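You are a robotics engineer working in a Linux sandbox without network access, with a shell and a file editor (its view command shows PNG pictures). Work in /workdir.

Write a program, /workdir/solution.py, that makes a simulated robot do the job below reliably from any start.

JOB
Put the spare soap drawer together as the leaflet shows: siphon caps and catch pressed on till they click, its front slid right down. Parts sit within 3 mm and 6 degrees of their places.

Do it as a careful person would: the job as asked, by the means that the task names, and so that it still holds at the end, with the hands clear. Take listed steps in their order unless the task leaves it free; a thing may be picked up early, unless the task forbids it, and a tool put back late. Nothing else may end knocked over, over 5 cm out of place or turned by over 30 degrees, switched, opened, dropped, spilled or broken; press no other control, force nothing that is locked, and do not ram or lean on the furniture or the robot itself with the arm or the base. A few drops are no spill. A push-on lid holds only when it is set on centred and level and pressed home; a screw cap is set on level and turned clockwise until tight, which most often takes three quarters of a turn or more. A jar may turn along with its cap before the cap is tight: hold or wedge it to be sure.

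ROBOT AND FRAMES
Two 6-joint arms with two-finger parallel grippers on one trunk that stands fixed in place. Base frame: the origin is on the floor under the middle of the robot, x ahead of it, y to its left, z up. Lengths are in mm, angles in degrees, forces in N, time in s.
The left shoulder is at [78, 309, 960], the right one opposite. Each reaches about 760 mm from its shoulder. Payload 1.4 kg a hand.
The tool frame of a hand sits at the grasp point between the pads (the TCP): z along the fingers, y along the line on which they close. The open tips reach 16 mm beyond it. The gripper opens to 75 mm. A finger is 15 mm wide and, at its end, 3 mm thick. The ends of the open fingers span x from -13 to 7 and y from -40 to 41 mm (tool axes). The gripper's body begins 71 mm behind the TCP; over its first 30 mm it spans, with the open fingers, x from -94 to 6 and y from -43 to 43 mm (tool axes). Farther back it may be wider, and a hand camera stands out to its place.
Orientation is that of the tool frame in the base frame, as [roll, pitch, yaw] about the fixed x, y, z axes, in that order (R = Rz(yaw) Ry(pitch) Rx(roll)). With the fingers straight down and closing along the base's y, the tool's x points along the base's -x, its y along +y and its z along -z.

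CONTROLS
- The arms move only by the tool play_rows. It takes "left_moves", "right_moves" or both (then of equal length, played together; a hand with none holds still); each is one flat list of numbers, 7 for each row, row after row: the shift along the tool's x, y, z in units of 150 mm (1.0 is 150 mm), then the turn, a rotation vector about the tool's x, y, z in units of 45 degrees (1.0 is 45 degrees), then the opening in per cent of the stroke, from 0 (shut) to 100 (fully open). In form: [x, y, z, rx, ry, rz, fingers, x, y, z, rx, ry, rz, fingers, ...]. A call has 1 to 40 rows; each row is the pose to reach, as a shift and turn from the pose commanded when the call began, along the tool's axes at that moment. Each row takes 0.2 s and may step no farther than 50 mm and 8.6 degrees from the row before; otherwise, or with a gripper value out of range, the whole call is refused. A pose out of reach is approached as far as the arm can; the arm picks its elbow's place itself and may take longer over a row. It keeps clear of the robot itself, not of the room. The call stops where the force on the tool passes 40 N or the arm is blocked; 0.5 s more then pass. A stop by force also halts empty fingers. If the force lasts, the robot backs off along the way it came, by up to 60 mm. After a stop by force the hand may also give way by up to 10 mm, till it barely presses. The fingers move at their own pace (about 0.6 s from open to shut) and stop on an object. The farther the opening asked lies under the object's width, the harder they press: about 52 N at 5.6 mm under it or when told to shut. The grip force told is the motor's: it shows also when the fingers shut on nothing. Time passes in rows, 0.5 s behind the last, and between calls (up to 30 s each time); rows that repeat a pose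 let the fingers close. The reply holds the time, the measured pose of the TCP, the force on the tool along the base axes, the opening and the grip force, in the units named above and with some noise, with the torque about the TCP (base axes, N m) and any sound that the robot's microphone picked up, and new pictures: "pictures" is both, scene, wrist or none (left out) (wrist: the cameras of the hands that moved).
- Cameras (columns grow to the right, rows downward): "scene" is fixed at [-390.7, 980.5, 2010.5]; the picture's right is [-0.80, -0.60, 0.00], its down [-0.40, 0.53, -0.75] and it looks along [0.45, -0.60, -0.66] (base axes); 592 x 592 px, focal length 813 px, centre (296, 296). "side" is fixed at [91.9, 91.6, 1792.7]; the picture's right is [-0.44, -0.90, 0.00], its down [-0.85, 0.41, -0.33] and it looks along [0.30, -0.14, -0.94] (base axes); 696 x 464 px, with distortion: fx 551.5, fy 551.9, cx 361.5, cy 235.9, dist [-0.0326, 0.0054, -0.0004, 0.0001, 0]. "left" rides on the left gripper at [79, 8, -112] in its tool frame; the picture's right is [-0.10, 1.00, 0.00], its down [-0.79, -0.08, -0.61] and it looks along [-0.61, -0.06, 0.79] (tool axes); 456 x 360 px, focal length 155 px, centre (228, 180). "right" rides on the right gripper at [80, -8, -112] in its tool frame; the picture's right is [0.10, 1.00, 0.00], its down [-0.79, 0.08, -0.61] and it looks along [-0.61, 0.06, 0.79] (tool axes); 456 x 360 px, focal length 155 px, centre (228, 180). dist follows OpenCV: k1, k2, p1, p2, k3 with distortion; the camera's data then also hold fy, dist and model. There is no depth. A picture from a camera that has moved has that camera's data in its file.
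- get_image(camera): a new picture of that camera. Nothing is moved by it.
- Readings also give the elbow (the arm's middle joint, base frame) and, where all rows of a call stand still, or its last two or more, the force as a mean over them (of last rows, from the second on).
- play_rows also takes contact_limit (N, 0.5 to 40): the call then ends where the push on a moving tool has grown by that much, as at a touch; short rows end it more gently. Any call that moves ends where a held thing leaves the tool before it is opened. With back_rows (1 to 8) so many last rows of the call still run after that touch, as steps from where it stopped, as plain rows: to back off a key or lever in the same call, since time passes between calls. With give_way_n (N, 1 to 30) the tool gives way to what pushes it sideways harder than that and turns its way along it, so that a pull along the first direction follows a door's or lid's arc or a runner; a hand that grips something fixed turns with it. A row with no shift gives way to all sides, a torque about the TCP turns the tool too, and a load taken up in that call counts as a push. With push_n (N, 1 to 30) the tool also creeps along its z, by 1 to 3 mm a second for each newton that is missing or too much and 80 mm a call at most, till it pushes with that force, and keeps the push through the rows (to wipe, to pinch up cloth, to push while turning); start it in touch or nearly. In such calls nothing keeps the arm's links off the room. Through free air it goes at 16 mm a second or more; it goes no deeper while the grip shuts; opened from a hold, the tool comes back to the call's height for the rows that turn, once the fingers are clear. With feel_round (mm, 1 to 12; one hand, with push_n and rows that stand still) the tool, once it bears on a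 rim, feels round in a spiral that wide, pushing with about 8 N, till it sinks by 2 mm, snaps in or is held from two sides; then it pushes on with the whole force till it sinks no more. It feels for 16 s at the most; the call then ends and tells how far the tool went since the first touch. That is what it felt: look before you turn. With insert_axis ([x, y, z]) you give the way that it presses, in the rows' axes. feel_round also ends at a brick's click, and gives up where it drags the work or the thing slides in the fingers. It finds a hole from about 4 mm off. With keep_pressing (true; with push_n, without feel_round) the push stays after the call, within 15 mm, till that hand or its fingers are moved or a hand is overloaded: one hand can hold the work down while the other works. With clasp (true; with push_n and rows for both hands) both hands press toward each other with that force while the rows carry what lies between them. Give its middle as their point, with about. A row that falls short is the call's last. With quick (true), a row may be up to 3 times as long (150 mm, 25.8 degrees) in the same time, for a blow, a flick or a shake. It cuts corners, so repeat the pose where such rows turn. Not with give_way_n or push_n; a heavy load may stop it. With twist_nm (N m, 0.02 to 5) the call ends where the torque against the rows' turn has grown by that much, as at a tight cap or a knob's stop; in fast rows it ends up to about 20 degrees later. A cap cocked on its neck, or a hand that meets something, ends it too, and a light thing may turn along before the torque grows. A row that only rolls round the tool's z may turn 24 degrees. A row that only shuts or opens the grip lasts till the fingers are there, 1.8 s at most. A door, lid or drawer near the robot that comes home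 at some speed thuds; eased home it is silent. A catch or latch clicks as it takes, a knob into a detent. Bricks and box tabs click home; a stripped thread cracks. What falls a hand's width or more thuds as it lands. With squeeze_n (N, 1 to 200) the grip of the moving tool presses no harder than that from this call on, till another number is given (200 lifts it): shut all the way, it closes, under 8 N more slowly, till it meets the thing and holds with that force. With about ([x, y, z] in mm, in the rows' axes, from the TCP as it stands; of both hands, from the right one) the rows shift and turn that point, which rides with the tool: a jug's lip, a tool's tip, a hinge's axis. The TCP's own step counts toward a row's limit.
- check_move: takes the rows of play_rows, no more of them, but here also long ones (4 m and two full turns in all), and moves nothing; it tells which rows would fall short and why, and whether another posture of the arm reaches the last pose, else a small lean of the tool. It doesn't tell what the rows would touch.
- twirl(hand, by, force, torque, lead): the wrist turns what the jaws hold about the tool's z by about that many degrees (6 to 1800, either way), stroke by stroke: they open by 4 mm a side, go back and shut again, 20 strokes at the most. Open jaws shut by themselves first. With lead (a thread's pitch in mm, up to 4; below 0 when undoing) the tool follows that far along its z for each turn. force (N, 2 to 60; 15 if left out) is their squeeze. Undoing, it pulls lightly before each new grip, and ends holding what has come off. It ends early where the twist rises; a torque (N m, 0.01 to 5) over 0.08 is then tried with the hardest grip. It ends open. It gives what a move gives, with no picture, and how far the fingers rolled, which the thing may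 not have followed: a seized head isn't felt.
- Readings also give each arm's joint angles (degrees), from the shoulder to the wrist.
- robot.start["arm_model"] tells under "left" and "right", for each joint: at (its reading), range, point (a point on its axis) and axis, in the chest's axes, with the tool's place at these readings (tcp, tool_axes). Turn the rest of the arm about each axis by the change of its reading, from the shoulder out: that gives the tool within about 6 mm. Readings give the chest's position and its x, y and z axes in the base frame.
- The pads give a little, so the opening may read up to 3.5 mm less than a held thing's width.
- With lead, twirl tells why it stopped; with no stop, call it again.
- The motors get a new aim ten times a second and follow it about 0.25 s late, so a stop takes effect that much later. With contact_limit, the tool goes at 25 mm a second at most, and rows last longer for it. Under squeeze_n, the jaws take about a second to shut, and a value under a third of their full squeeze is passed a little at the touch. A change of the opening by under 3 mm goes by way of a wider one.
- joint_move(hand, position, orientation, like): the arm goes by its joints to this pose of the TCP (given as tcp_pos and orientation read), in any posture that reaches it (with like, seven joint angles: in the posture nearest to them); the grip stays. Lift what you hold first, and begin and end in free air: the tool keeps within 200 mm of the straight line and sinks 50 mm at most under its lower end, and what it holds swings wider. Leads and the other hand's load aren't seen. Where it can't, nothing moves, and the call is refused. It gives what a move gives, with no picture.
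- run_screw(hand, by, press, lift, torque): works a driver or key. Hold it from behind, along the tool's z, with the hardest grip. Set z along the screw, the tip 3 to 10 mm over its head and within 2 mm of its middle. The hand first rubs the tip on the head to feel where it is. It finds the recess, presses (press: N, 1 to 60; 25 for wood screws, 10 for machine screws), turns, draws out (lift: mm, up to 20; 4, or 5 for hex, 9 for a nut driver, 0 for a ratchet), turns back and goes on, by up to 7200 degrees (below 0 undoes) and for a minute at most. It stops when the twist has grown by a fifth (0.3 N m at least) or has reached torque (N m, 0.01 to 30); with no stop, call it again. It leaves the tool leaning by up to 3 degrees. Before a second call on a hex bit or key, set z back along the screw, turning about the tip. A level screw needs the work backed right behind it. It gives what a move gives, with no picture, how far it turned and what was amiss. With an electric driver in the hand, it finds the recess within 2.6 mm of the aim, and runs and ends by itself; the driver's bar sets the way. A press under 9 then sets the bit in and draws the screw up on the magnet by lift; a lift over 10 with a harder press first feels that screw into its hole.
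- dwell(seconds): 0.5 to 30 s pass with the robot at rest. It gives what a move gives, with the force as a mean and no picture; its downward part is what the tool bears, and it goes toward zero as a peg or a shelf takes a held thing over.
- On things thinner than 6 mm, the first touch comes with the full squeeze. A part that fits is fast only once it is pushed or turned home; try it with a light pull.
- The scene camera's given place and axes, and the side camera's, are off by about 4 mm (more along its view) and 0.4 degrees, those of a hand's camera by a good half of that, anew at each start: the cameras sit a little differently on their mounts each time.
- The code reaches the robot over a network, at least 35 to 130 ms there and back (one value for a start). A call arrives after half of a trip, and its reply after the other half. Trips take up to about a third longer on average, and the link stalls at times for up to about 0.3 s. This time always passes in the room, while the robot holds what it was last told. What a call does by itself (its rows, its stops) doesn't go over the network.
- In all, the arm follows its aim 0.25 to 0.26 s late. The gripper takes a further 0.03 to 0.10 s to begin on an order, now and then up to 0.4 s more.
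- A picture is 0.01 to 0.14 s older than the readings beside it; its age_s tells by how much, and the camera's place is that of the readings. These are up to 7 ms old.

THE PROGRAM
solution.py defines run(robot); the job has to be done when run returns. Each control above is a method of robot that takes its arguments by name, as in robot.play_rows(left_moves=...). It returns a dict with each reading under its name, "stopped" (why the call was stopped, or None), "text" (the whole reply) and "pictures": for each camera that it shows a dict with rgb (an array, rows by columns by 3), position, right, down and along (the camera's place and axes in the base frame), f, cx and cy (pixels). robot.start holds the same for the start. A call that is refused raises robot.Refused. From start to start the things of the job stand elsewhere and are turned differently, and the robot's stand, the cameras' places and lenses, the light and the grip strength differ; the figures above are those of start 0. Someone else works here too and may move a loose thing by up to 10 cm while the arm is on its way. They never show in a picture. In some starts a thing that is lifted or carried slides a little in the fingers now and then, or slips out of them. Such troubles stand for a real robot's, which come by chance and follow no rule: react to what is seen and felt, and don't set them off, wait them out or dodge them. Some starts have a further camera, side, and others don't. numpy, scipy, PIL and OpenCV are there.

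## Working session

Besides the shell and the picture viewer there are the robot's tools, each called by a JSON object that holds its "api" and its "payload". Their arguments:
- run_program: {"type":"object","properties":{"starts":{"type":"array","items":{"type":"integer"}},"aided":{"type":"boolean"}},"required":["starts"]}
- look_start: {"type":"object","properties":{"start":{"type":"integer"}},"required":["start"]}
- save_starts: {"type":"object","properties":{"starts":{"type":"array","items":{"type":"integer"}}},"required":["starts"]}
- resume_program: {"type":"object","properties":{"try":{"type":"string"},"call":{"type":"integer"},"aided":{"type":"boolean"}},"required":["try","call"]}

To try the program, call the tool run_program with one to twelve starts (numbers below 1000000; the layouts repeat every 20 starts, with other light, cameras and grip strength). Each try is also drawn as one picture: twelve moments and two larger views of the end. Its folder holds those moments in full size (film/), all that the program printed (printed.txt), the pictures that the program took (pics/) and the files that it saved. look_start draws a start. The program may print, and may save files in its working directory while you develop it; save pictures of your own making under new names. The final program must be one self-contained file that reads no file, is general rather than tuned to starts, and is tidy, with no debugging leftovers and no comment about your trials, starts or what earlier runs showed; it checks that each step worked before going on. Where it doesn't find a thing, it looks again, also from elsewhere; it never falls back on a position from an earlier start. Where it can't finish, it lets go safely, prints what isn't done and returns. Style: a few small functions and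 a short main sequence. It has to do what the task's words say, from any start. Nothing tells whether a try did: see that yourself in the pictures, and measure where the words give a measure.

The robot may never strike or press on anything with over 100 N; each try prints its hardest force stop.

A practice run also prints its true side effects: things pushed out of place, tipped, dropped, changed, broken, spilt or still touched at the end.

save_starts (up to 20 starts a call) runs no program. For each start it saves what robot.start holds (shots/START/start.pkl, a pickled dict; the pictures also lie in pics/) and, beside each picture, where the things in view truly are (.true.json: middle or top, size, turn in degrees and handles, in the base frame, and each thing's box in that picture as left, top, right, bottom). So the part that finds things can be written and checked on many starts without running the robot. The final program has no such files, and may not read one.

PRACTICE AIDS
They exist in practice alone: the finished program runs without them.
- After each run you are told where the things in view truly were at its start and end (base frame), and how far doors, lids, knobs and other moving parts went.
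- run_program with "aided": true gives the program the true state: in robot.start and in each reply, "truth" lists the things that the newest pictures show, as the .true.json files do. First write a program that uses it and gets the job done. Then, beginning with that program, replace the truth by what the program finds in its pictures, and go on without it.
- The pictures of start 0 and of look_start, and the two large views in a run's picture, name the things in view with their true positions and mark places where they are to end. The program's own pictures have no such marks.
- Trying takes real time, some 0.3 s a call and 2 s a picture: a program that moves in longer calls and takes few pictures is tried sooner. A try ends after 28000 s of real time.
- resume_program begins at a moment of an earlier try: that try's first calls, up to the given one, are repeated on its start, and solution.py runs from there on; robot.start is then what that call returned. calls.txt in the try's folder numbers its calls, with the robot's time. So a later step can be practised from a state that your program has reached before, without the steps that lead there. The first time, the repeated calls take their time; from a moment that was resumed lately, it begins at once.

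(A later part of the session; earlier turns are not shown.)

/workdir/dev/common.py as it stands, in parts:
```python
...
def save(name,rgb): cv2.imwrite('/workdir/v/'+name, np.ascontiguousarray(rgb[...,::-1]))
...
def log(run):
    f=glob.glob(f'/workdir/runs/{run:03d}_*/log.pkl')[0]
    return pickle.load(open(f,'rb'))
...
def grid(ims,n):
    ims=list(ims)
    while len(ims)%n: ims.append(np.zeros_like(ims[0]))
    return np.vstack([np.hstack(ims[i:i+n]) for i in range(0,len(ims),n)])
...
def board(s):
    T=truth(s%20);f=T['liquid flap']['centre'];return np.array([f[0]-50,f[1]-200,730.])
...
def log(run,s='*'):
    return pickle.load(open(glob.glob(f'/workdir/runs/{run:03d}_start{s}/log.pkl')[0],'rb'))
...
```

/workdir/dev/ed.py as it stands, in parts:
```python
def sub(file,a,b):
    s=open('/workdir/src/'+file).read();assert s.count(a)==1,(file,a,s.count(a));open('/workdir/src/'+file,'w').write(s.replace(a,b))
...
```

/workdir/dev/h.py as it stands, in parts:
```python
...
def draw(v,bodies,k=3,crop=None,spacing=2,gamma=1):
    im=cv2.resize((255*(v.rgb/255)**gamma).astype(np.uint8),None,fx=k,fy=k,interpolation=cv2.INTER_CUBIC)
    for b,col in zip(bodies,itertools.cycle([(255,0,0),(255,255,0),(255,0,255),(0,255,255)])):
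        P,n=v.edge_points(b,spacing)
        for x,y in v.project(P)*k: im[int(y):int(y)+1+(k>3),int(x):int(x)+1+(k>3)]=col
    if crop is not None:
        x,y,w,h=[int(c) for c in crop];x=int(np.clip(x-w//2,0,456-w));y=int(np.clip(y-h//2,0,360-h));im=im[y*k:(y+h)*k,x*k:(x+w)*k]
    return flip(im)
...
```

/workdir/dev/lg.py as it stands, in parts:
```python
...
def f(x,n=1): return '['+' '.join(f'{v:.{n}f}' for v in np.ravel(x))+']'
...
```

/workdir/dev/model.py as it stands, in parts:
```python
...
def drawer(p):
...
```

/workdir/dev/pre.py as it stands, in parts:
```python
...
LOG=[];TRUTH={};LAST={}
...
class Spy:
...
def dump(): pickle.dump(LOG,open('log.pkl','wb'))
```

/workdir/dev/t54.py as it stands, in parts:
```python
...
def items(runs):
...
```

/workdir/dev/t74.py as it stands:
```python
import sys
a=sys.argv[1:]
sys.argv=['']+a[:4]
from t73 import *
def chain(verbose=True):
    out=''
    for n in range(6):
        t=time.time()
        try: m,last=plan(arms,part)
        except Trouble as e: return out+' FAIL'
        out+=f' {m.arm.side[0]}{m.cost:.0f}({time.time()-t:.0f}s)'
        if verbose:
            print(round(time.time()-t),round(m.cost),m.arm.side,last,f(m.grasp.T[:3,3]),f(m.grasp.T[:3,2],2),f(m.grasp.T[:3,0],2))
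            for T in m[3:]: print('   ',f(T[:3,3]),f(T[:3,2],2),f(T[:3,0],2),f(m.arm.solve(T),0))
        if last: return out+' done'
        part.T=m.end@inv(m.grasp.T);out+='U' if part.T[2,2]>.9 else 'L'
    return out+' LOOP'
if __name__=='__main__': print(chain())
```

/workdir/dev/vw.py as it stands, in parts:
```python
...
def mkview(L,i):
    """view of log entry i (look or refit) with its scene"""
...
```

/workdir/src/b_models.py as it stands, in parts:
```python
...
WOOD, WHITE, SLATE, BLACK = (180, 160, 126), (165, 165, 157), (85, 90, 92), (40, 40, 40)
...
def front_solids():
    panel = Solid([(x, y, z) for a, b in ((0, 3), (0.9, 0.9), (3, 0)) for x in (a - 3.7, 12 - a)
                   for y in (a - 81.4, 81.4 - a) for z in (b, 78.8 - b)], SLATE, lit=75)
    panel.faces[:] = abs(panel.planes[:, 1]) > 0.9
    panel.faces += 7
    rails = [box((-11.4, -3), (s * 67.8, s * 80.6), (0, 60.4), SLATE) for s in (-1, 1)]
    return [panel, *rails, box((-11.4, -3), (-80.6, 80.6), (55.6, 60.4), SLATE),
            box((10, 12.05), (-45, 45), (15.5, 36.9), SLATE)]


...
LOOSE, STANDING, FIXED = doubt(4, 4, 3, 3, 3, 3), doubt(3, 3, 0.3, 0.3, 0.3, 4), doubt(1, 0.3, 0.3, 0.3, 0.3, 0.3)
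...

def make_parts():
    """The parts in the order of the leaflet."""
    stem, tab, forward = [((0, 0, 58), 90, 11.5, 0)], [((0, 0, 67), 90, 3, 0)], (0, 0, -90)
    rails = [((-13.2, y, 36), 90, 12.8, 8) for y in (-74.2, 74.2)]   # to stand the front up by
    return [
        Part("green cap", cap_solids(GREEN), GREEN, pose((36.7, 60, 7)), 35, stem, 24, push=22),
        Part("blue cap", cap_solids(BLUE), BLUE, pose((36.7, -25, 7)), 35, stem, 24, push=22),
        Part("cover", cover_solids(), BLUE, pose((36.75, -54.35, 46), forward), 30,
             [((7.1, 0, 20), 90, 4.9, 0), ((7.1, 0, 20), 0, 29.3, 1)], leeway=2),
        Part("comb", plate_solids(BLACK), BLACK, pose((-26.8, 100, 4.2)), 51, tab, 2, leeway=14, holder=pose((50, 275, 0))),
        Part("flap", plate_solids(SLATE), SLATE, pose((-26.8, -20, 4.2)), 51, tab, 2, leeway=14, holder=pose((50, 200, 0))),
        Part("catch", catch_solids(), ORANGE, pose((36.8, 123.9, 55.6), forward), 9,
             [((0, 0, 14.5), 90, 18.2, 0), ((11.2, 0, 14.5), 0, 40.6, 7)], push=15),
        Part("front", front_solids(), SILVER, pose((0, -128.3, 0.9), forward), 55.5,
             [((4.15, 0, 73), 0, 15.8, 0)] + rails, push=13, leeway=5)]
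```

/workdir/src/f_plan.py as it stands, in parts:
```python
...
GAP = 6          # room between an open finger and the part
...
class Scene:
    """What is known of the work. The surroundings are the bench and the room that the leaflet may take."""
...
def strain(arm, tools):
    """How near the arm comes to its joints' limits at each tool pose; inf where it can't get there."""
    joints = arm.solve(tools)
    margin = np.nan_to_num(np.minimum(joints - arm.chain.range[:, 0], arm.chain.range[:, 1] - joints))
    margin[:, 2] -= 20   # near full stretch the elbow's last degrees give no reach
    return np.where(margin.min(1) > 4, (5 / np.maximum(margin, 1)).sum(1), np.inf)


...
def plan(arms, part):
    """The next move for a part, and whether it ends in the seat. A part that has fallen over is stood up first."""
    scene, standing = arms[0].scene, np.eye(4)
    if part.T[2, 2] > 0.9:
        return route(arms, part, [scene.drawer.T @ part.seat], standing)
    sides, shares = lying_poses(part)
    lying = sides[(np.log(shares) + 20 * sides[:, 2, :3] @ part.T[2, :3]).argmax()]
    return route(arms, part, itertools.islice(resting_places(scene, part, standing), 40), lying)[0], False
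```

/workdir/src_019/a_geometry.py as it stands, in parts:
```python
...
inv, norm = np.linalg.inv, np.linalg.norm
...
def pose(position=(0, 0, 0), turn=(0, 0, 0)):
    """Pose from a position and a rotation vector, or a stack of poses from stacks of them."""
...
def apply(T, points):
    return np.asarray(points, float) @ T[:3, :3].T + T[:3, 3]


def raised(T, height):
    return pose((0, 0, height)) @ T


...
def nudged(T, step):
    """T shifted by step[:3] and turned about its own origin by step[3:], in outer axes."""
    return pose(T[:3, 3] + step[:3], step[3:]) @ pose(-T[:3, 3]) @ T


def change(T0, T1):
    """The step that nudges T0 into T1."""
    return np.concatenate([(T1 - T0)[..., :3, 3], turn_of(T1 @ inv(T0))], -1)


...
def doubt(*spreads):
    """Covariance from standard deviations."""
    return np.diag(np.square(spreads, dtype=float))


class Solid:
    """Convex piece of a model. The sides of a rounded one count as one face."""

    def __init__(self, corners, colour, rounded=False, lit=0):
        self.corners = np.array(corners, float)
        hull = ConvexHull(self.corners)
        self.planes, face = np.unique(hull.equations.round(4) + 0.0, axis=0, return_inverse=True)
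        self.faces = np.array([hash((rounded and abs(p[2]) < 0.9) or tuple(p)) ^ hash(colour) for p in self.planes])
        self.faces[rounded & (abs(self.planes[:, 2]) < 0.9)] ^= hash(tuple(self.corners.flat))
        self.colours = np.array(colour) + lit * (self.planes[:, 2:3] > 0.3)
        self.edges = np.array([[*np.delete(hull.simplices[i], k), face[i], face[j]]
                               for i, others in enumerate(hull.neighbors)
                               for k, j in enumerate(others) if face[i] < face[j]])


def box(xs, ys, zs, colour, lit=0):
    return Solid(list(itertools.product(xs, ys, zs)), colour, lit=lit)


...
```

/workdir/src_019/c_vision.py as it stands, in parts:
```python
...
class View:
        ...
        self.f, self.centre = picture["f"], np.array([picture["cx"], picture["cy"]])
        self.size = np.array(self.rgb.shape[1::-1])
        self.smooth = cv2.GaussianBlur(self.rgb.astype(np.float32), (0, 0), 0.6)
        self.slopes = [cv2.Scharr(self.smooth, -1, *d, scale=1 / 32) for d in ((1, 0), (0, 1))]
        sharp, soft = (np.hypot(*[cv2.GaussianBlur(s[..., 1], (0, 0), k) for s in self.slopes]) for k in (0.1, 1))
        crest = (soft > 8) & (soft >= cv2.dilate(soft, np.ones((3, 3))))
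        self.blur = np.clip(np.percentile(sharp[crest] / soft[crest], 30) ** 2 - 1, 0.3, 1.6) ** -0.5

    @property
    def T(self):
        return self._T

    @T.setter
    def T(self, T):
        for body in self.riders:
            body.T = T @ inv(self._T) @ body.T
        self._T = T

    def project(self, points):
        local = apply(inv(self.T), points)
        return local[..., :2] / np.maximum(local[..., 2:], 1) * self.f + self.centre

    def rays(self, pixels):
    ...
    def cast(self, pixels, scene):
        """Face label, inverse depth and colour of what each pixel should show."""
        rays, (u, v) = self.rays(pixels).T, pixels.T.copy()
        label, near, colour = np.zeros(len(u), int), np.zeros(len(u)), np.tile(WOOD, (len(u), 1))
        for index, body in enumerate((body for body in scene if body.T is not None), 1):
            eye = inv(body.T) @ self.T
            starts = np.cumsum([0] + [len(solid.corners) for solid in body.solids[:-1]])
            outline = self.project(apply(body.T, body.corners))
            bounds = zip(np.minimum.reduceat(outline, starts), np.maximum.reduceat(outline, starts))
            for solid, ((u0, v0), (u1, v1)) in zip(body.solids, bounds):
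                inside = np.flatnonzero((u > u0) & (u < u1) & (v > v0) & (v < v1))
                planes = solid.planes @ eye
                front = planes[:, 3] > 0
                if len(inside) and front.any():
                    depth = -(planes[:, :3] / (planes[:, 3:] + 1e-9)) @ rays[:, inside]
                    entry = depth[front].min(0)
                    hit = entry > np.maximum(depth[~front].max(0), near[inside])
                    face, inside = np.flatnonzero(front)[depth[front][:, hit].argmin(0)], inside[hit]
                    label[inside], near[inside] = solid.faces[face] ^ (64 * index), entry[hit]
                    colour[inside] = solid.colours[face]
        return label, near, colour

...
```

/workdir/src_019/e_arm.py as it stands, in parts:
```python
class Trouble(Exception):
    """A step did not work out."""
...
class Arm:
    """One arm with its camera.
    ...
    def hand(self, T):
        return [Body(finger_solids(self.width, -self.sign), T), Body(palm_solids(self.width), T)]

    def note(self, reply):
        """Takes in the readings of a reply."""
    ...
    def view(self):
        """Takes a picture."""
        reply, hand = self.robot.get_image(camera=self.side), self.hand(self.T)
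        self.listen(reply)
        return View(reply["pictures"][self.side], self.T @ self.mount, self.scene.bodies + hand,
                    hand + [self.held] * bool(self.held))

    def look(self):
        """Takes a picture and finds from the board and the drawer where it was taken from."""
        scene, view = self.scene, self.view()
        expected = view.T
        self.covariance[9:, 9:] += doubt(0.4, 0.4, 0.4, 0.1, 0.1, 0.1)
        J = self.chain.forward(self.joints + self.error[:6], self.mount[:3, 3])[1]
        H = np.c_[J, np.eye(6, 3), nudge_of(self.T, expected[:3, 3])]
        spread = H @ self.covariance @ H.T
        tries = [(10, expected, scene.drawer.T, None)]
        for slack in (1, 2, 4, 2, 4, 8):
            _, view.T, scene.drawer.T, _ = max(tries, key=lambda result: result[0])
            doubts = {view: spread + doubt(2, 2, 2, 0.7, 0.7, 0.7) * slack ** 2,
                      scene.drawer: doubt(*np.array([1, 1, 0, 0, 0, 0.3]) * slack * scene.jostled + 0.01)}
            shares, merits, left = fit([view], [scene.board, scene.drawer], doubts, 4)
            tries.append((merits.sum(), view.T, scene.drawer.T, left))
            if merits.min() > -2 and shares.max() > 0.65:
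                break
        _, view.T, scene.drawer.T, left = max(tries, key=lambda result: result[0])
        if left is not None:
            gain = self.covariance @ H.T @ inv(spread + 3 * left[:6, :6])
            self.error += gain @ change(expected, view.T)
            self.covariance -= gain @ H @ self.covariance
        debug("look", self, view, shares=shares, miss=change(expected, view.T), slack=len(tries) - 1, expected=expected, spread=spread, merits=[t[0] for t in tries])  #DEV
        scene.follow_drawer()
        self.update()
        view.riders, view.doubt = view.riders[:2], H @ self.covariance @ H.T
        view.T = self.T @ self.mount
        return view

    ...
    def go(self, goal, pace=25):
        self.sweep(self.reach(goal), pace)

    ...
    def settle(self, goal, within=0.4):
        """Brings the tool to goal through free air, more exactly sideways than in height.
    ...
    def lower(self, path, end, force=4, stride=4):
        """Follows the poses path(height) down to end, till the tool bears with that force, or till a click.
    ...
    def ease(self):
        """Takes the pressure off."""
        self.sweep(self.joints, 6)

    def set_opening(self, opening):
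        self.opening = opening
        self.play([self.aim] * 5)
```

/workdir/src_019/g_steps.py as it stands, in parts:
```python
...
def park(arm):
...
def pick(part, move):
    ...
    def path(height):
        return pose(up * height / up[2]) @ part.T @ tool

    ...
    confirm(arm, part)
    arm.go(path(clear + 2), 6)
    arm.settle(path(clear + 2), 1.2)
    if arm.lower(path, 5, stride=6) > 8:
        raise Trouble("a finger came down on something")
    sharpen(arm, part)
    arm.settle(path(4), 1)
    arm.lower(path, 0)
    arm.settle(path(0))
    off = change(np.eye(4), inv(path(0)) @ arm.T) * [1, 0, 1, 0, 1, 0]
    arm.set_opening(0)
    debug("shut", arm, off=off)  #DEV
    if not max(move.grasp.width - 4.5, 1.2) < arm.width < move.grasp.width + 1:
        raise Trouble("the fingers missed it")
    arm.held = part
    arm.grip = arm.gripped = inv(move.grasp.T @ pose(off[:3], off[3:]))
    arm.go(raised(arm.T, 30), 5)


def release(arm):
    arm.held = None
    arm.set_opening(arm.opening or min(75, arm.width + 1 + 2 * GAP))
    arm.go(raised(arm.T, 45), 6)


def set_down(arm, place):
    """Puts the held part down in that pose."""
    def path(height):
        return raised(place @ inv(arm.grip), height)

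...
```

```bash
cd /workdir && tail -30 runs/018_start1033/solution.py | cut -c1-220; head -5 runs/018_start1033/calls.txt; cat runs/018_start1033/printed.txt; cd dev; python lg.py 18 1033; grep -ln "resume\|arm_model" *.py
```

```text
from scipy.spatial.transform import Rotation
np.set_printoptions(suppress=True,precision=2,linewidth=200)
def run(robot):
    rng=np.random.default_rng(0);OUT={}
    def play(rows,**k):
        rows=np.array(rows,float);r=np.c_[rows[:,:3]/150,np.zeros((len(rows),3)),np.full(len(rows),30)]
        x=robot.play_rows(right_moves=r.ravel().tolist(),**k)
        return np.r_[x['right_tcp_pos'],x['right_orientation'],x['right_contact_force'],x['t']],x
    p,x=play(np.linspace(0,1,16)[1:,None]*[-230,280,50]);print(x['text'])
    def series(name,fn,n=24,**k):
        P=[];s=1
        for i in range(n):
            P.append(play(fn(s),**k)[0]);s=-s
        P=np.array(P);OUT[name]=P
        print(name,'mean',P[:,:3].mean(0),'std',P[:,:3].std(0),'diff',np.diff(P[:,:3],axis=0).std(0),'F',P[:,6:9].std(0),'dt',np.diff(P[:,9]).mean().round(2))
    u=np.array([.05,.05,.05])
    lin=lambda n:np.linspace(0,1,n+1)[1:,None]
    series('zero',lambda s:np.zeros((4,3)))
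    series('4rows',lambda s:lin(4)*u*s)
    series('1row',lambda s:lin(1)*u*s)
    series('1row+5',lambda s:np.ones((6,1))*u*s)
    series('10rows',lambda s:lin(10)*u*s)
    series('4rows+6',lambda s:np.r_[lin(4),np.ones((6,1))]*u*s)
    series('contact',lambda s:lin(4)*u*s,contact_limit=30)
    series('4rows .5',lambda s:lin(4)*u*s*10)
    series('1row .5',lambda s:lin(1)*u*s*10)
    series('dither',lambda s:np.array([[6*.75**k*(-1)**k]*3 for k in range(10)]+[[0,0,0]]))
    series('above',lambda s:np.array([[0,0,-z] for z in (4,8,8,6,4,2,1,0)]))
    series('zero2',lambda s:np.zeros((4,3)))
    pickle.dump(OUT,open('exp.pkl','wb'))
1 3.6 s play_rows
2 5.0 s play_rows
3 6.5 s play_rows
4 7.9 s play_rows
5 9.3 s play_rows
t: 3.6
left_tcp_pos: [310.9, 118.2, 960.7]
left_orientation: [-179.6, 0.0, 179.7]
left_contact_force: [0.2, 0.0, 1.2]
left_wrist_torque: [-0.01, 0.03, 0.02]
left_gripper_width: 75.0
left_grasp_force: 0.0
left_joint angles: [31.5, 16.2, 0.0, 90.4, 73.2, 89.6, 31.2]
left_elbow: [140.4, 247.1, 1211.4]
right_tcp_pos: [482.1, -196.7, 906.4]
right_orientation: [180.0, 0.3, -179.9]
right_contact_force: [-5.3, -0.9, -2.3]
right_wrist_torque: [0.05, 0.01, 0.04]
right_gripper_width: 22.0
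right_grasp_force: 0.1
right_joint angles: [12.5, 50.9, 0.0, 48.2, 80.6, 90.0, 12.4]
right_elbow: [275.4, -251.2, 1126.8]
right joints allow a turn about the tool's z of: [100.0, -130.0]
chest position: [0.1, -0.0, 959.9]
chest axes: [[1.0, 0.0, 0.0], [0.0, 1.0, 0.0], [0.0, 0.0, 1.0]]
zero mean [ 482.55 -196.32  906.48] std [0.28 0.21 0.04] diff [0.07 0.05 0.02] F [0.78 0.51 0.45] dt 1.42
4rows mean [ 480.85 -196.84  904.11] std [1.15 0.29 1.41] diff [0.3  0.12 0.42] F [1.35 0.5  0.56] dt 1.42
1row mean [ 479.87 -197.02  902.97] std [0.06 0.11 0.06] diff [0.05 0.15 0.03] F [0.65 0.45 0.62] dt 0.82
1row+5 mean [ 479.84 -196.93  903.58] std [0.31 0.11 0.2 ] diff [0.26 0.08 0.1 ] F [1.29 0.57 0.75] dt 1.82
10rows mean [ 479.85 -197.12  903.77] std [0.26 0.16 0.09] diff [0.2  0.06 0.07] F [1.14 0.47 0.56] dt 2.63
4rows+6 mean [ 479.99 -197.18  904.32] std [0.39 0.26 0.65] diff [0.23 0.25 0.53] F [1.53 0.54 0.54] dt 2.62
contact mean [ 480.63 -196.96  904.83] std [0.34 0.18 0.54] diff [0.17 0.16 0.34] F [1.38 0.54 0.62] dt 1.42
4rows .5 mean [ 479.36 -197.36  902.04] std [0.31 0.27 0.97] diff [0.31 0.42 0.64] F [1.48 0.75 0.65] dt 1.42
1row .5 mean [ 479.99 -197.25  903.74] std [0.52 0.41 0.68] diff [0.39 0.64 0.49] F [2.14 0.61 0.69] dt 0.82
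dither mean [ 480.16 -197.26  904.  ] std [0.58 0.34 1.4 ] diff [0.88 0.56 1.94] F [2.43 0.78 0.85] dt 2.82
above mean [ 480.23 -197.19  903.7 ] std [0.59 0.29 1.41] diff [0.74 0.31 1.86] F [1.64 0.57 0.59] dt 2.22
zero2 mean [ 480.63 -197.41  903.96] std [0.22 0.12 0.14] diff [0.05 0.04 0.04] F [0.77 0.42 0.61] dt 1.42
e4.py
e6.py
solution_017.py
t12.py
t16.py
t22.py
t4.py
t8.pyTraceback (most recent call last):
  File "/workdir/dev/lg.py", line 26, in <module>
    for s in (a[1].split(',') if len(a)>1 and a[1]!='*' else [d.split('start')[-1] for d in sorted(glob.glob(f'/workdir/runs/{int(a[0]):03d}_*'))]): show(int(a[0]),int(s),*map(int,a[2:]))
                                                                                                                                                     ~~~~^^^^^^^^^^^^^^^^^^^^^^^^^^^^^^^^^^
  File "/workdir/dev/lg.py", line 5, in show
    L=log(run,s);print('== start',s,'t',round([e['t'] for e in L if e.get('t')][-1]),'cpu',round([e['cpu'] for e in L if e.get('cpu')][-1]));line=''
  File "/workdir/dev/common.py", line 52, in log
    return pickle.load(open(glob.glob(f'/workdir/runs/{run:03d}_start{s}/log.pkl')[0],'rb'))
                            ~~~~~~~~~~~~~~~~~~~~~~~~~~~~~~~~~~~~~~~~~~~~~~~~~~~~~~^^^
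IndexError: list index out of range
```

```bash
cd /workdir/dev && cat > e8.py <<'E'
from ed import *
sub('g_steps.py','''    arm.settle(path(0))
    off =''','''    arm.settle(path(0))
    if part.fallen:   # little of it stands out, so the fingers go down till they touch
        arm.lower(path, -6, 3, 2)
        arm.ease()
    off =''')
sub('g_steps.py','''def release(arm):
    arm.held = None
    arm.set_opening(arm.opening or min(75, arm.width + 1 + 2 * GAP))
    arm.go(raised(arm.T, 45), 6)
''','''def release(arm):
    """Lets go, draws the fingers back the way they taper, and lifts the hand."""
    arm.held = None
    arm.set_opening(arm.opening or min(75, arm.width + 1 + 2 * GAP))
    arm.go(arm.T @ pose((-7, 0, -20)), 5)
    arm.go(raised(arm.T, 28), 8)
''')
sub('b_models.py','''

def make_parts():''','''
    @property
    def fallen(self):
        return self.T[2, 2] < 0.9


def make_parts():''')
sub('f_plan.py',"    if part.T[2, 2] > 0.9:\n","    if not part.fallen:\n")
E
python e8.py && cat > drop.py <<'E'
# dev scenario: let chosen parts fall over once, then fit only those
_pick=pick;DONE=set()
def pick(part,move):
    _pick(part,move)
    if part.name in DONE: return
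    DONE.add(part.name);arm=move.arm
    r=np.random.default_rng(int(abs(arm.robot.start['right_tcp_pos'][0])*100))
    if part.name=='front': goal=part.T@pose(turn=(0,22,0))@inv(arm.grip)
    else:
        goal=raised(arm.T,5)
        a=r.uniform(0,360)
        for k in range(12):
            g=nudged(raised(arm.T,25),np.r_[0,0,0,35*np.cos(np.radians(a+97*k)),35*np.sin(np.radians(a+97*k)),0])
            if strain(arm,g[None])[0]<5 and g[2,2]<-.7 and g[2,0]<.4: goal=g;break
        arm.go(raised(arm.T,25),8)
    arm.go(goal,6)
    if part.name=='front': arm.go(raised(arm.T,-15),6)
    arm.held=None;arm.set_opening(70)
    raise Trouble('dev drop')
_make=make_parts;_assemble=assemble
def assemble(arms,part):
    if part.name in WHICH: _assemble(arms,part)
E
cd .. && (cat dev/drop.py; echo "WHICH=['front']") > dev/x.py && dev/mk.sh dev/x.py
```

```text
(no output)
```

{"api": "run_program", "payload": {"starts": [0,1,2,3], "aided": true}}

```text
start 0: the program ran to its end; ended at 189 s after 63 calls; force stops 0; side effects: none; picture: runs/020_start0/film.png
truly, at the start (base frame, mm): softener cover middle [441.0, 189.0, 751.0], turned -112.0 degrees; liquid flap middle [535.0, 120.0, 767.0], turned -90.0 degrees; lint comb middle [535.0, 195.0, 767.0], turned -90.0 degrees; drawer front middle [478.0, -385.0, 769.0], turned 46.0 degrees; blue siphon cap middle [534.0, -294.0, 764.0], turned 83.0 degrees; green siphon cap middle [490.0, -280.0, 764.0], turned -90.0 degrees; release catch middle [415.0, -287.0, 739.0], turned -90.0 degrees
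truly, at the end (base frame, mm): softener cover middle [441.0, 189.0, 751.0], turned -112.0 degrees; liquid flap middle [535.0, 120.0, 767.0], turned -90.0 degrees; lint comb middle [535.0, 195.0, 767.0], turned -90.0 degrees; drawer front middle [447.0, -422.0, 738.0], turned -41.0 degrees; blue siphon cap middle [534.0, -294.0, 764.0], turned 83.0 degrees; green siphon cap middle [490.0, -280.0, 764.0], turned -90.0 degrees; release catch middle [415.0, -287.0, 739.0], turned -90.0 degrees
Stopped: no grasp brings the front to its place. Not fitted: green cap, blue cap, cover, comb, flap, catch, front

start 1: the program ran to its end; ended at 744 s after 325 calls; force stops 0; side effects: none; picture: runs/020_start1/film.png
truly, at the start (base frame, mm): softener cover middle [267.0, 222.0, 743.0], turned 70.0 degrees; liquid flap middle [435.0, 120.0, 767.0], turned -90.0 degrees; lint comb middle [435.0, 195.0, 767.0], turned -90.0 degrees; drawer front middle [385.0, -364.0, 769.0], turned -90.0 degrees; blue siphon cap middle [455.0, -280.0, 764.0], turned -90.0 degrees; green siphon cap middle [390.0, -280.0, 764.0], turned -90.0 degrees; release catch middle [344.0, -295.0, 739.0], turned 113.0 degrees; spare soap drawer middle [385.0, -72.0, 762.0], turned -90.0 degrees; dark work board middle [385.0, -80.0, 734.0], turned -90.0 degrees; drawer leaflet middle [628.0, -117.0, 853.0], turned -92.0 degrees
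truly, at the end (base frame, mm): softener cover middle [266.0, 222.0, 743.0], turned 70.0 degrees; liquid flap middle [435.0, 120.0, 767.0], turned -90.0 degrees; lint comb middle [435.0, 195.0, 767.0], turned -90.0 degrees; drawer front middle [384.0, -207.0, 770.0], turned -90.0 degrees; blue siphon cap middle [455.0, -280.0, 764.0], turned -90.0 degrees; green siphon cap middle [390.0, -280.0, 764.0], turned -90.0 degrees; release catch middle [343.0, -295.0, 739.0], turned 113.0 degrees; spare soap drawer middle [385.0, -71.0, 762.0], turned -90.0 degrees; dark work board middle [385.0, -80.0, 734.0], turned -90.0 degrees

start 2: the program ran to its end; ended at 919 s after 275 calls; force stops 0; side effects: none; picture: runs/020_start2/film.png
truly, at the start (base frame, mm): softener cover middle [262.0, 68.0, 741.0], turned 81.0 degrees; liquid flap middle [435.0, 120.0, 767.0], turned -90.0 degrees; lint comb middle [435.0, 195.0, 767.0], turned -90.0 degrees; drawer front middle [383.0, -377.0, 769.0], turned 98.0 degrees; blue siphon cap middle [455.0, -280.0, 764.0], turned -90.0 degrees; green siphon cap middle [390.0, -280.0, 764.0], turned -90.0 degrees; release catch middle [317.0, -280.0, 739.0], turned 144.0 degrees; spare soap drawer middle [385.0, -72.0, 762.0], turned -90.0 degrees; dark work board middle [385.0, -80.0, 734.0], turned -90.0 degrees
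truly, at the end (base frame, mm): softener cover middle [262.0, 68.0, 741.0], turned 81.0 degrees; liquid flap middle [435.0, 120.0, 767.0], turned -90.0 degrees; lint comb middle [435.0, 195.0, 767.0], turned -90.0 degrees; drawer front middle [371.0, -334.0, 748.0], turned 92.0 degrees; blue siphon cap middle [459.0, -276.0, 766.0], turned -89.0 degrees; green siphon cap middle [390.0, -280.0, 764.0], turned -90.0 degrees; release catch middle [317.0, -280.0, 739.0], turned 144.0 degrees; spare soap drawer middle [385.0, -72.0, 762.0], turned -90.0 degrees; dark work board middle [385.0, -80.0, 734.0], turned -90.0 degrees
Stopped: the front would not go into its place. Not fitted: green cap, blue cap, cover, comb, flap, catch, front

start 3: the program ran to its end; ended at 546 s after 257 calls; force stops 0; side effects: none; picture: runs/020_start3/film.png
truly, at the start (base frame, mm): softener cover middle [234.0, 383.0, 744.0], turned -128.0 degrees; liquid flap middle [385.0, 270.0, 767.0], turned -90.0 degrees; lint comb middle [385.0, 345.0, 767.0], turned -90.0 degrees; drawer front middle [348.0, -230.0, 769.0], turned -55.0 degrees; blue siphon cap middle [405.0, -130.0, 764.0], turned -90.0 degrees; green siphon cap middle [340.0, -130.0, 764.0], turned -90.0 degrees; release catch middle [273.0, -117.0, 739.0], turned -84.0 degrees; spare soap drawer middle [335.0, 79.0, 762.0], turned -90.0 degrees; dark work board middle [335.0, 70.0, 734.0], turned -90.0 degrees; drawer leaflet middle [608.0, 159.0, 853.0], turned -95.0 degrees
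truly, at the end (base frame, mm): softener cover middle [234.0, 383.0, 744.0], turned -128.0 degrees; liquid flap middle [385.0, 270.0, 767.0], turned -90.0 degrees; lint comb middle [385.0, 345.0, 767.0], turned -90.0 degrees; drawer front middle [335.0, -58.0, 770.0], turned -90.0 degrees; blue siphon cap middle [405.0, -130.0, 764.0], turned -90.0 degrees; green siphon cap middle [340.0, -130.0, 764.0], turned -90.0 degrees; release catch middle [273.0, -117.0, 739.0], turned -84.0 degrees; spare soap drawer middle [335.0, 79.0, 762.0], turned -90.0 degrees; dark work board middle [335.0, 70.0, 734.0], turned -90.0 degrees
```

```bash
cd /workdir/dev && python lg.py 20 '*' | cut -c1-420
```

```text
== start 0 t 189 cpu 124
 <2 board 0.75> F10green:0.79t3 F11blue :0.69 F13catch:0.84 F14front:0.79 F23cover:0.97t7
#26 front r5 STOP: TROUBLE53 dev drop F67front:0.58t90
== start 1 t 744 cpu 323
 <3 board 0.68> F11green:0.76 F12blue :0.68 F14catch:0.83 F15front:0.74 F24cover:0.94t12
#27 front r5: TROUBLE55 dev drop L67[0.8 0.5][1.5 -26.2 26.8]!6 F68front:0.63t100
#71 front r41 STOP: TROUBLE80 a finger came down on something L93[0.8 0.5][0.6 -7.5 19.2]!3 F94front:0.50 L98[0.5 0.9][0.9 -7.2 0.5]!2 F103front:0.30 F112front:0.57t103
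#115 front r42 STOP: L153[0.8 0.6][8.8 15.2 21.2]!3
#174 front r6 STOP: r203:0.53
#223 front r6: L264[0.7 0.8][1.4 -7.6 -2.4]!2 s279:54.0 s299:52.7 s319:54.2 s360:-1.6
== start 2 t 915 cpu 679
 <2 board 0.72> F10green:0.78 F11blue :0.75 F13catch:0.89 F14front:0.88 F23cover:0.95t13
#26 front r5 STOP: TROUBLE55 dev drop F69front:0.93t81
#72 front r36 STOP: r76:0.00 TROUBLE77 it is not where it was F90front:0.91t81
#93 front r38 STOP: r97:0.00 TROUBLE98 it is not where it was F111front:0.90t81
#114 front r39 STOP: r118:0.00 TROUBLE119 it is not where it was F132front:0.92t81
#135 front r41 STOP: r139:0.00 TROUBLE140 it is not where it was F153front:0.94t81
#156 front r42 STOP: r160:0.00 TROUBLE161 it is not where it was F174front:0.90t81
#177 front r43 STOP: r181:0.00 TROUBLE182 it is not where it was F195front:0.91t81
#198 front r45 STOP: r202:0.00 TROUBLE203 it is not where it was F216front:0.92t81
#219 front r45 STOP: r223:0.00 TROUBLE224 it is not where it was
== start 3 t 546 cpu 224
 <3 board 0.71> F11green:0.77 F12blue :0.69 F14catch:0.87 F15front:0.87 F24cover:0.92
#27 front r5: TROUBLE54 dev drop F67front:0.61t95
#70 front r24 STOP:
#118 front r37 STOP: g153[-3.0 3.0 -0.8]
#168 front r5 STOP: r183:0.52 G195[-1.7 8.0 -2.1]
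#210 front r5: s286:1.3
```

View /workdir/runs/020_start2/film.png

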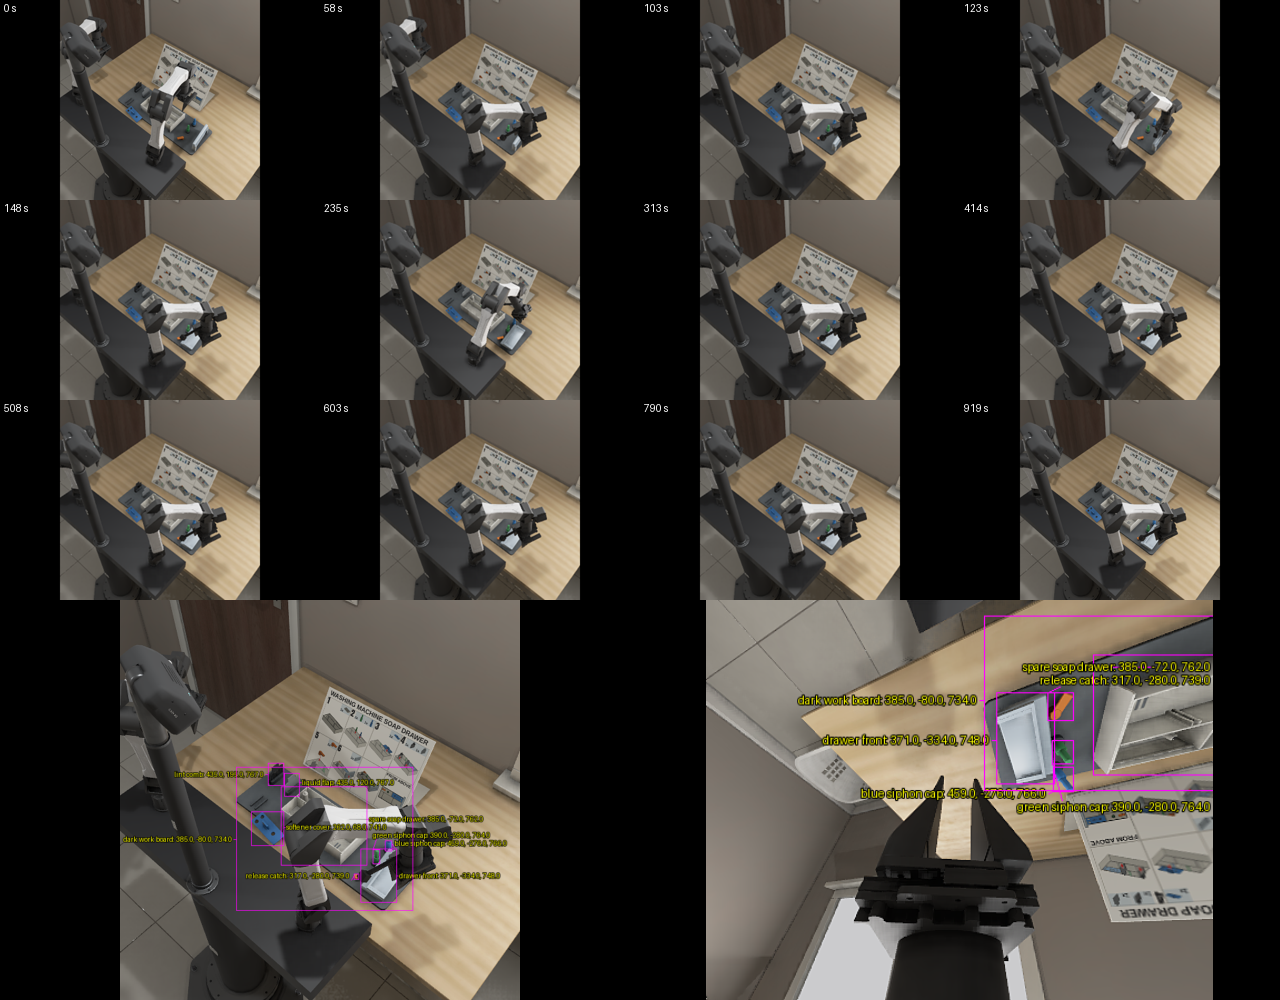

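```bash
cd /workdir/dev && python vw.py 20 1 460 3 0:67 1:67,68,94,112,153 3:67 2:69,76
```

```text
(no output)
```

View /workdir/v/a.png

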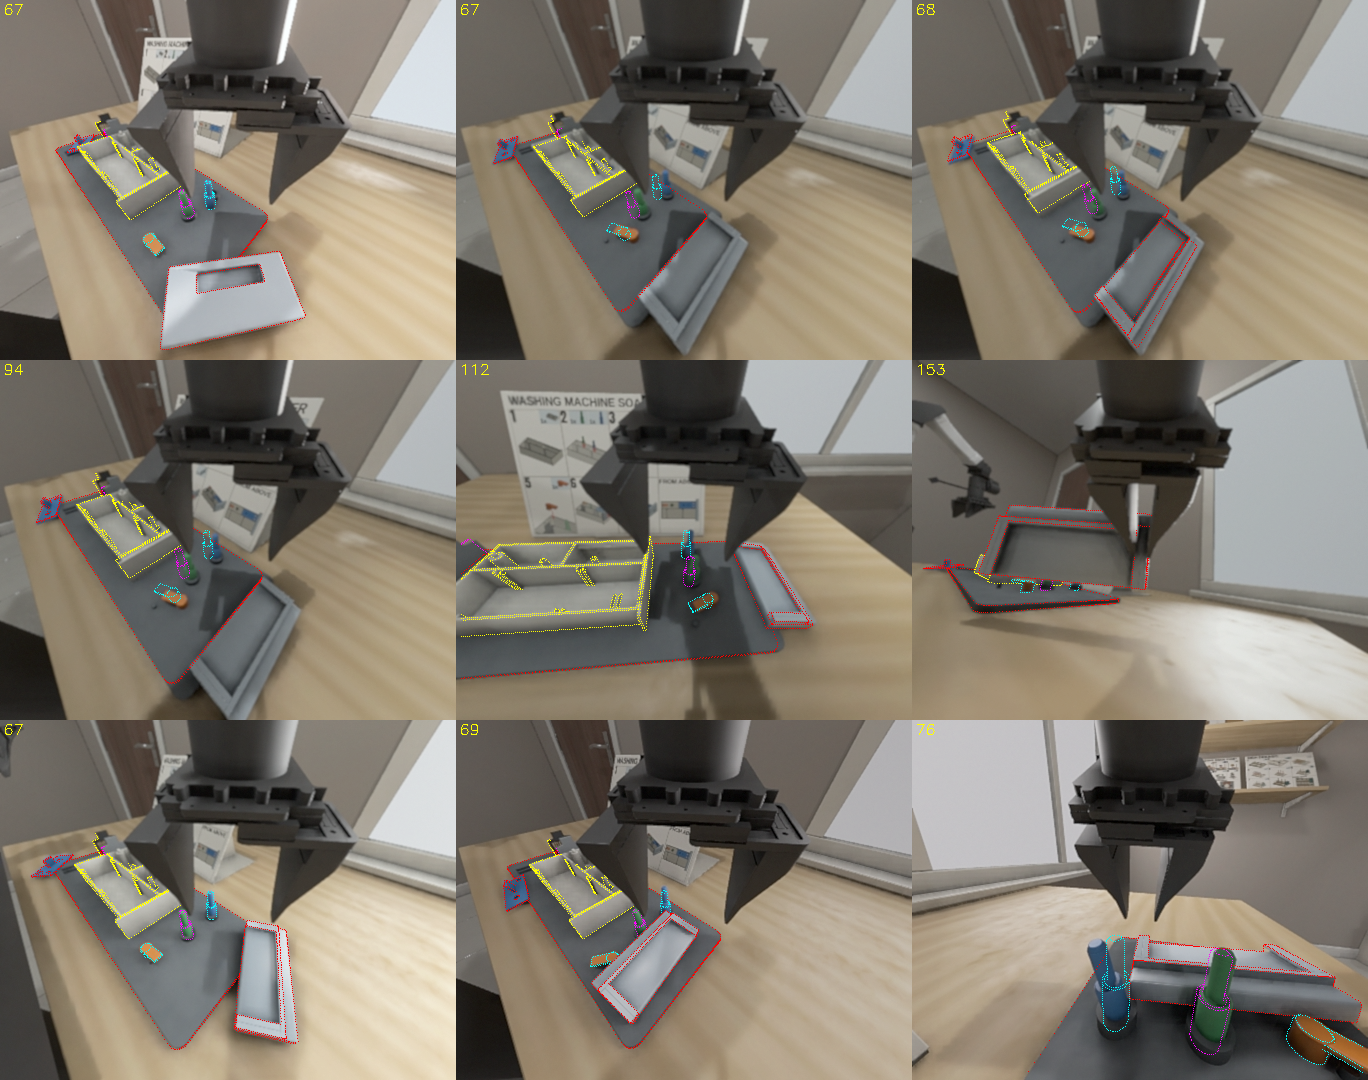

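```bash
cd /workdir/dev && cat > t76.py <<'E'
from h import *
from lg import f
for run in (17,19,20):
  for d in sorted(glob.glob(f'/workdir/runs/{run:03d}_*')):
    s=d.split('start')[-1]
    try: L=log(run,s)
    except Exception: continue
    n=0
    for i,e in enumerate(L):
        if e['kind']=='look' and 'spread' in e:
            n+=1
            m=e['miss'];d2=m@inv(e['spread']+doubt(2,2,2,.7,.7,.7))@m
            if d2>14: print(run,s,i,n,round(d2),f(m),f(e['merits'],0),f(e['shares'],2))
E
python t76.py; python vw.py 20 6 110 2 0:67r 1:38r 2:38r 3:38r 2>&1 | tail -1
```

```text
20 1 67 11 236 [1.5 -26.2 26.8 -1.1 0.2 0.3] [10 16 18 24 21 23 51] [0.79 0.52]
20 1 93 15 72 [0.6 -7.5 19.2 -1.0 -0.2 0.4] [10 20 28 69] [0.85 0.54]
20 1 153 23 65 [8.8 15.2 21.2 -1.1 0.1 -0.6] [10 -2 -1 40] [0.77 0.57]
KeyError: 'rgb'
```

```bash
cd /workdir/dev && cat > t77.py <<'E'
from vw import *
L=log(20,0);ims=[]
idx=[i for i,e in enumerate(L) if e['kind']=='look' and i>55];print(idx)
T=L[67]['pT']
for i in idx:
    v=mkview(L,i);c=v.project(apply(T,[[12,0,26]]))[0]
    ims.append(draw(v,[],6,(c[0],c[1],110,80),gamma=1.3))
save('a.png',grid(ims,2))
E
python t77.py
```

```text
[62, 64, 66]
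```

View /workdir/v/a.png

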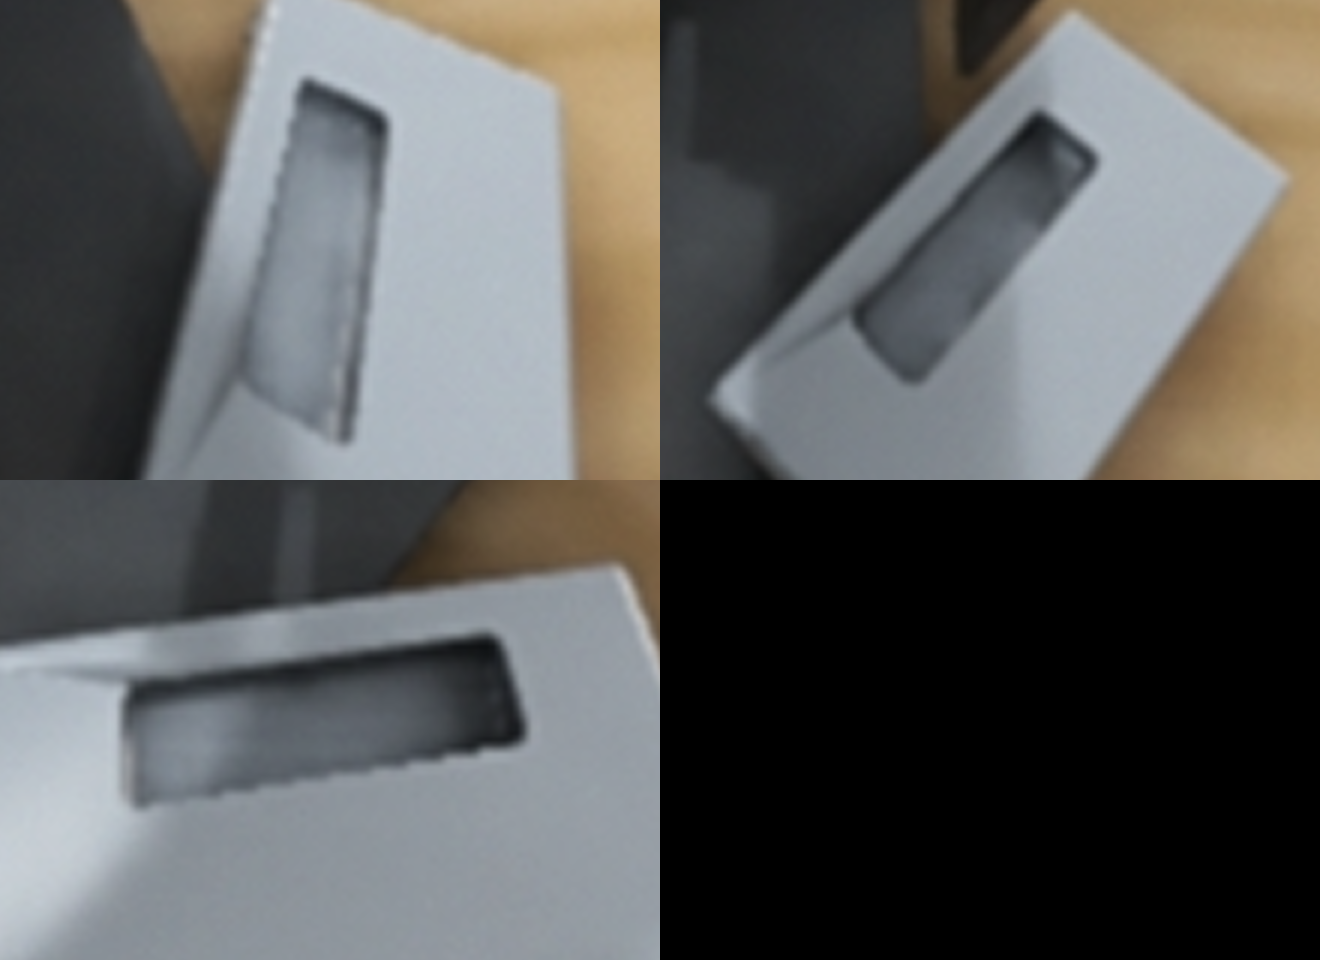

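```bash
cd /workdir/dev && cat > e8.py <<'E'
from ed import *
sub('a_geometry.py','''    """Convex piece of a model. The sides of a rounded one count as one face."""''','''    """Convex piece of a model. The sides of a rounded one count as one face; upward faces look brighter by lit."""''')
sub('a_geometry.py','''        self.corners = np.array(corners, float)
        hull = ConvexHull(self.corners)
        self.planes, face''','''        self.corners, self.colour, self.lit = np.array(corners, float), np.array(colour), lit
        hull = ConvexHull(self.corners)
        self.planes, face''')
sub('a_geometry.py','''        self.colours = np.array(colour) + lit * (self.planes[:, 2:3] > 0.3)
''','')
sub('c_vision.py','''colour[inside] = solid.colours[face]''','''colour[inside] = solid.colour + solid.lit * (solid.planes[face, :3] @ body.T[2, :3, None] > 0.3)''')
sub('b_models.py','''    rails = [box((-11.4, -3), (s * 67.8, s * 80.6), (0, 60.4), SLATE) for s in (-1, 1)]
    return [panel, *rails, box((-11.4, -3), (-80.6, 80.6), (55.6, 60.4), SLATE),
            box((10, 12.05), (-45, 45), (15.5, 36.9), SLATE)]''','''    rails = [box((-11.4, -3), (s * 67.8, s * 80.6), (0, 60.4), SLATE, 75) for s in (-1, 1)]
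    crossbar = box((-11.4, -3), (-80.6, 80.6), (55.6, 60.4), SLATE, 75)
    return [panel, *rails, crossbar, box((10, 12.05), (-45, 45), (15.5, 36.9), SLATE, 40)]''')
sub('b_models.py','''    rails = [((-13.2, y, 36), 90, 12.8, 8) for y in (-74.2, 74.2)]   # to stand the front up by
''','''    ends = [((x, s * y, z), 90, width, 8) for s in (-1, 1)   # a fallen front is taken by a rail or beside its handle
            for x, y, z, width in ((-13.2, 74.2, 36, 12.8), (21.5, 63.2, 26, 36.4))]
''')
sub('b_models.py',"+ rails, push","+ ends, push")
sub('g_steps.py',"arm.lower(path, -6, 3, 2)","arm.lower(path, -10, 3, 2)")
sub('e_arm.py','''            tries.append((merits.sum(), view.T, scene.drawer.T, left))
''','''            miss = change(expected, view.T)
            tries.append((merits.sum() - miss @ inv(spread + rough) @ miss, view.T, scene.drawer.T, left))
''')
sub('e_arm.py','''        spread = H @ self.covariance @ H.T
        tries = [(10,''','''        spread, rough = H @ self.covariance @ H.T, doubt(2, 2, 2, 0.7, 0.7, 0.7)
        tries = [(10,''')
sub('e_arm.py','''spread + doubt(2, 2, 2, 0.7, 0.7, 0.7) * slack ** 2''','''spread + rough * slack ** 2''')
E
python e8.py; grep -n "colours" ../src/*.py; cat > mkres.py <<'E'
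# python mkres.py RUN start logidx 'part,part' -> x.py resuming there
from h import *
import base64,zlib
run,s,idx=map(int,sys.argv[1:4]);L=log(run,s)
e=[x for x in L[:idx] if 'poses' in x][-1];seated={x['held'] for x in L[:idx] if x['kind']=='stop' and (x['click'] or x['left']<2)}
st=dict(L[0]['start']);st['pictures']={k:v for k,v in st['pictures'].items() if k in('left','right')}
S=dict(start=st,board=e['poses'][0][1],drawer=e['poses'][1][1],P=dict(e['poses'][2:9]),seated=seated,err={k:[x for x in L[:idx] if x.get('side')==k][-1]['error'] for k in('left','right')})
print('call',L[idx]['call'],seated)
open('x.py','w').write(f'''import base64,zlib
S=pickle.loads(zlib.decompress(base64.b64decode({base64.b64encode(zlib.compress(pickle.dumps(S)))!r})))
def run(robot):
    robot=Spy(robot);now=robot.start;robot.start=S['start'];LOG[0]['start']=S['start'];scene=Scene()
    arms=[Arm(robot,side,scene) for side in("right","left")];now=robot.dwell(seconds=.5)
    scene.board.T=scene.surroundings.T=S['board'];scene.drawer.T=S['drawer']
    for a in arms:
        a.error=S['err'][a.side];a.covariance/=9;a.joints=None;a.note(now);a.aim=a.joints;a.opening=min(75,a.width)
        a.go(raised(a.T,40),8) if a.T[2,3]<880 else 0
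    for p in scene.parts:
        p.T=S['P'][p.name];p.seated=p.name in S['seated'];p.doubt=FIXED if p.seated or p.holder is not None else STANDING
    try:
        for p in scene.parts:
            if p.name in {sys.argv[4].split(',')!r}:
                if p.name=={sys.argv[4].split(',')[0]!r}: p.T=None;p.seated=False;p.failed.append(np.eye(4))
                assemble(arms,p)
    except Exception: print(traceback.format_exc())
    finally: dump()
    for arm in arms: park(arm)
''')
E
python mkres.py 20 0 53 front && cd .. && dev/mk.sh dev/x.py && cd dev && python t74.py 20 0 68 front
```

```text
../src/c_zfind.py:10:def likeness(tones, *colours):
../src/c_zfind.py:11:    """From 0 to 1: how surely each tone is one of these colours rather than another of the palette."""
../src/c_zfind.py:14:    return weight[[PALETTE.index(colour) for colour in colours]].sum(0) / weight.sum(0)
call 48 set()
[485.9 -74.1 729.5] [474.6 -385.9 739.5] [41.4 -81.8 36.1]
69 37 right False [26.6 63.2 36.9] [-0.47 0.00 -0.88] [-0.88 0.00 0.47]
    [404.0 -374.4 770.5] [0.54 0.69 -0.47] [-0.35 -0.33 -0.88] [-35 37 124 10 27 -79]
    [375.0 -413.9 756.4] [-0.16 -0.44 -0.88] [-0.31 -0.83 0.47] [-2 45 110 33 115 -70]
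23 5 right False [4.1 2.4 80.9] [0.00 -0.07 -1.00] [-0.00 1.00 -0.07]
    [424.3 -456.1 800.3] [0.07 -0.02 -1.00] [-0.94 0.35 -0.07] [-25 42 89 43 89 -5]
    [408.2 -478.3 800.3] [0.04 0.06 -1.00] [-0.60 -0.80 -0.07] [-25 37 98 43 85 -78]
2 5 right True [4.1 -2.4 80.9] [0.00 0.07 -1.00] [-0.00 -1.00 -0.07]
    [411.0 -474.6 800.3] [-0.04 -0.06 -1.00] [0.60 0.80 -0.07] [-33 36 100 43 93 93]
    [483.8 -206.3 811.2] [0.07 0.00 -1.00] [-1.00 0.00 -0.07] [11 48 76 51 90 10]
 r37(69s)U r5(23s)U r5(2s) done
```

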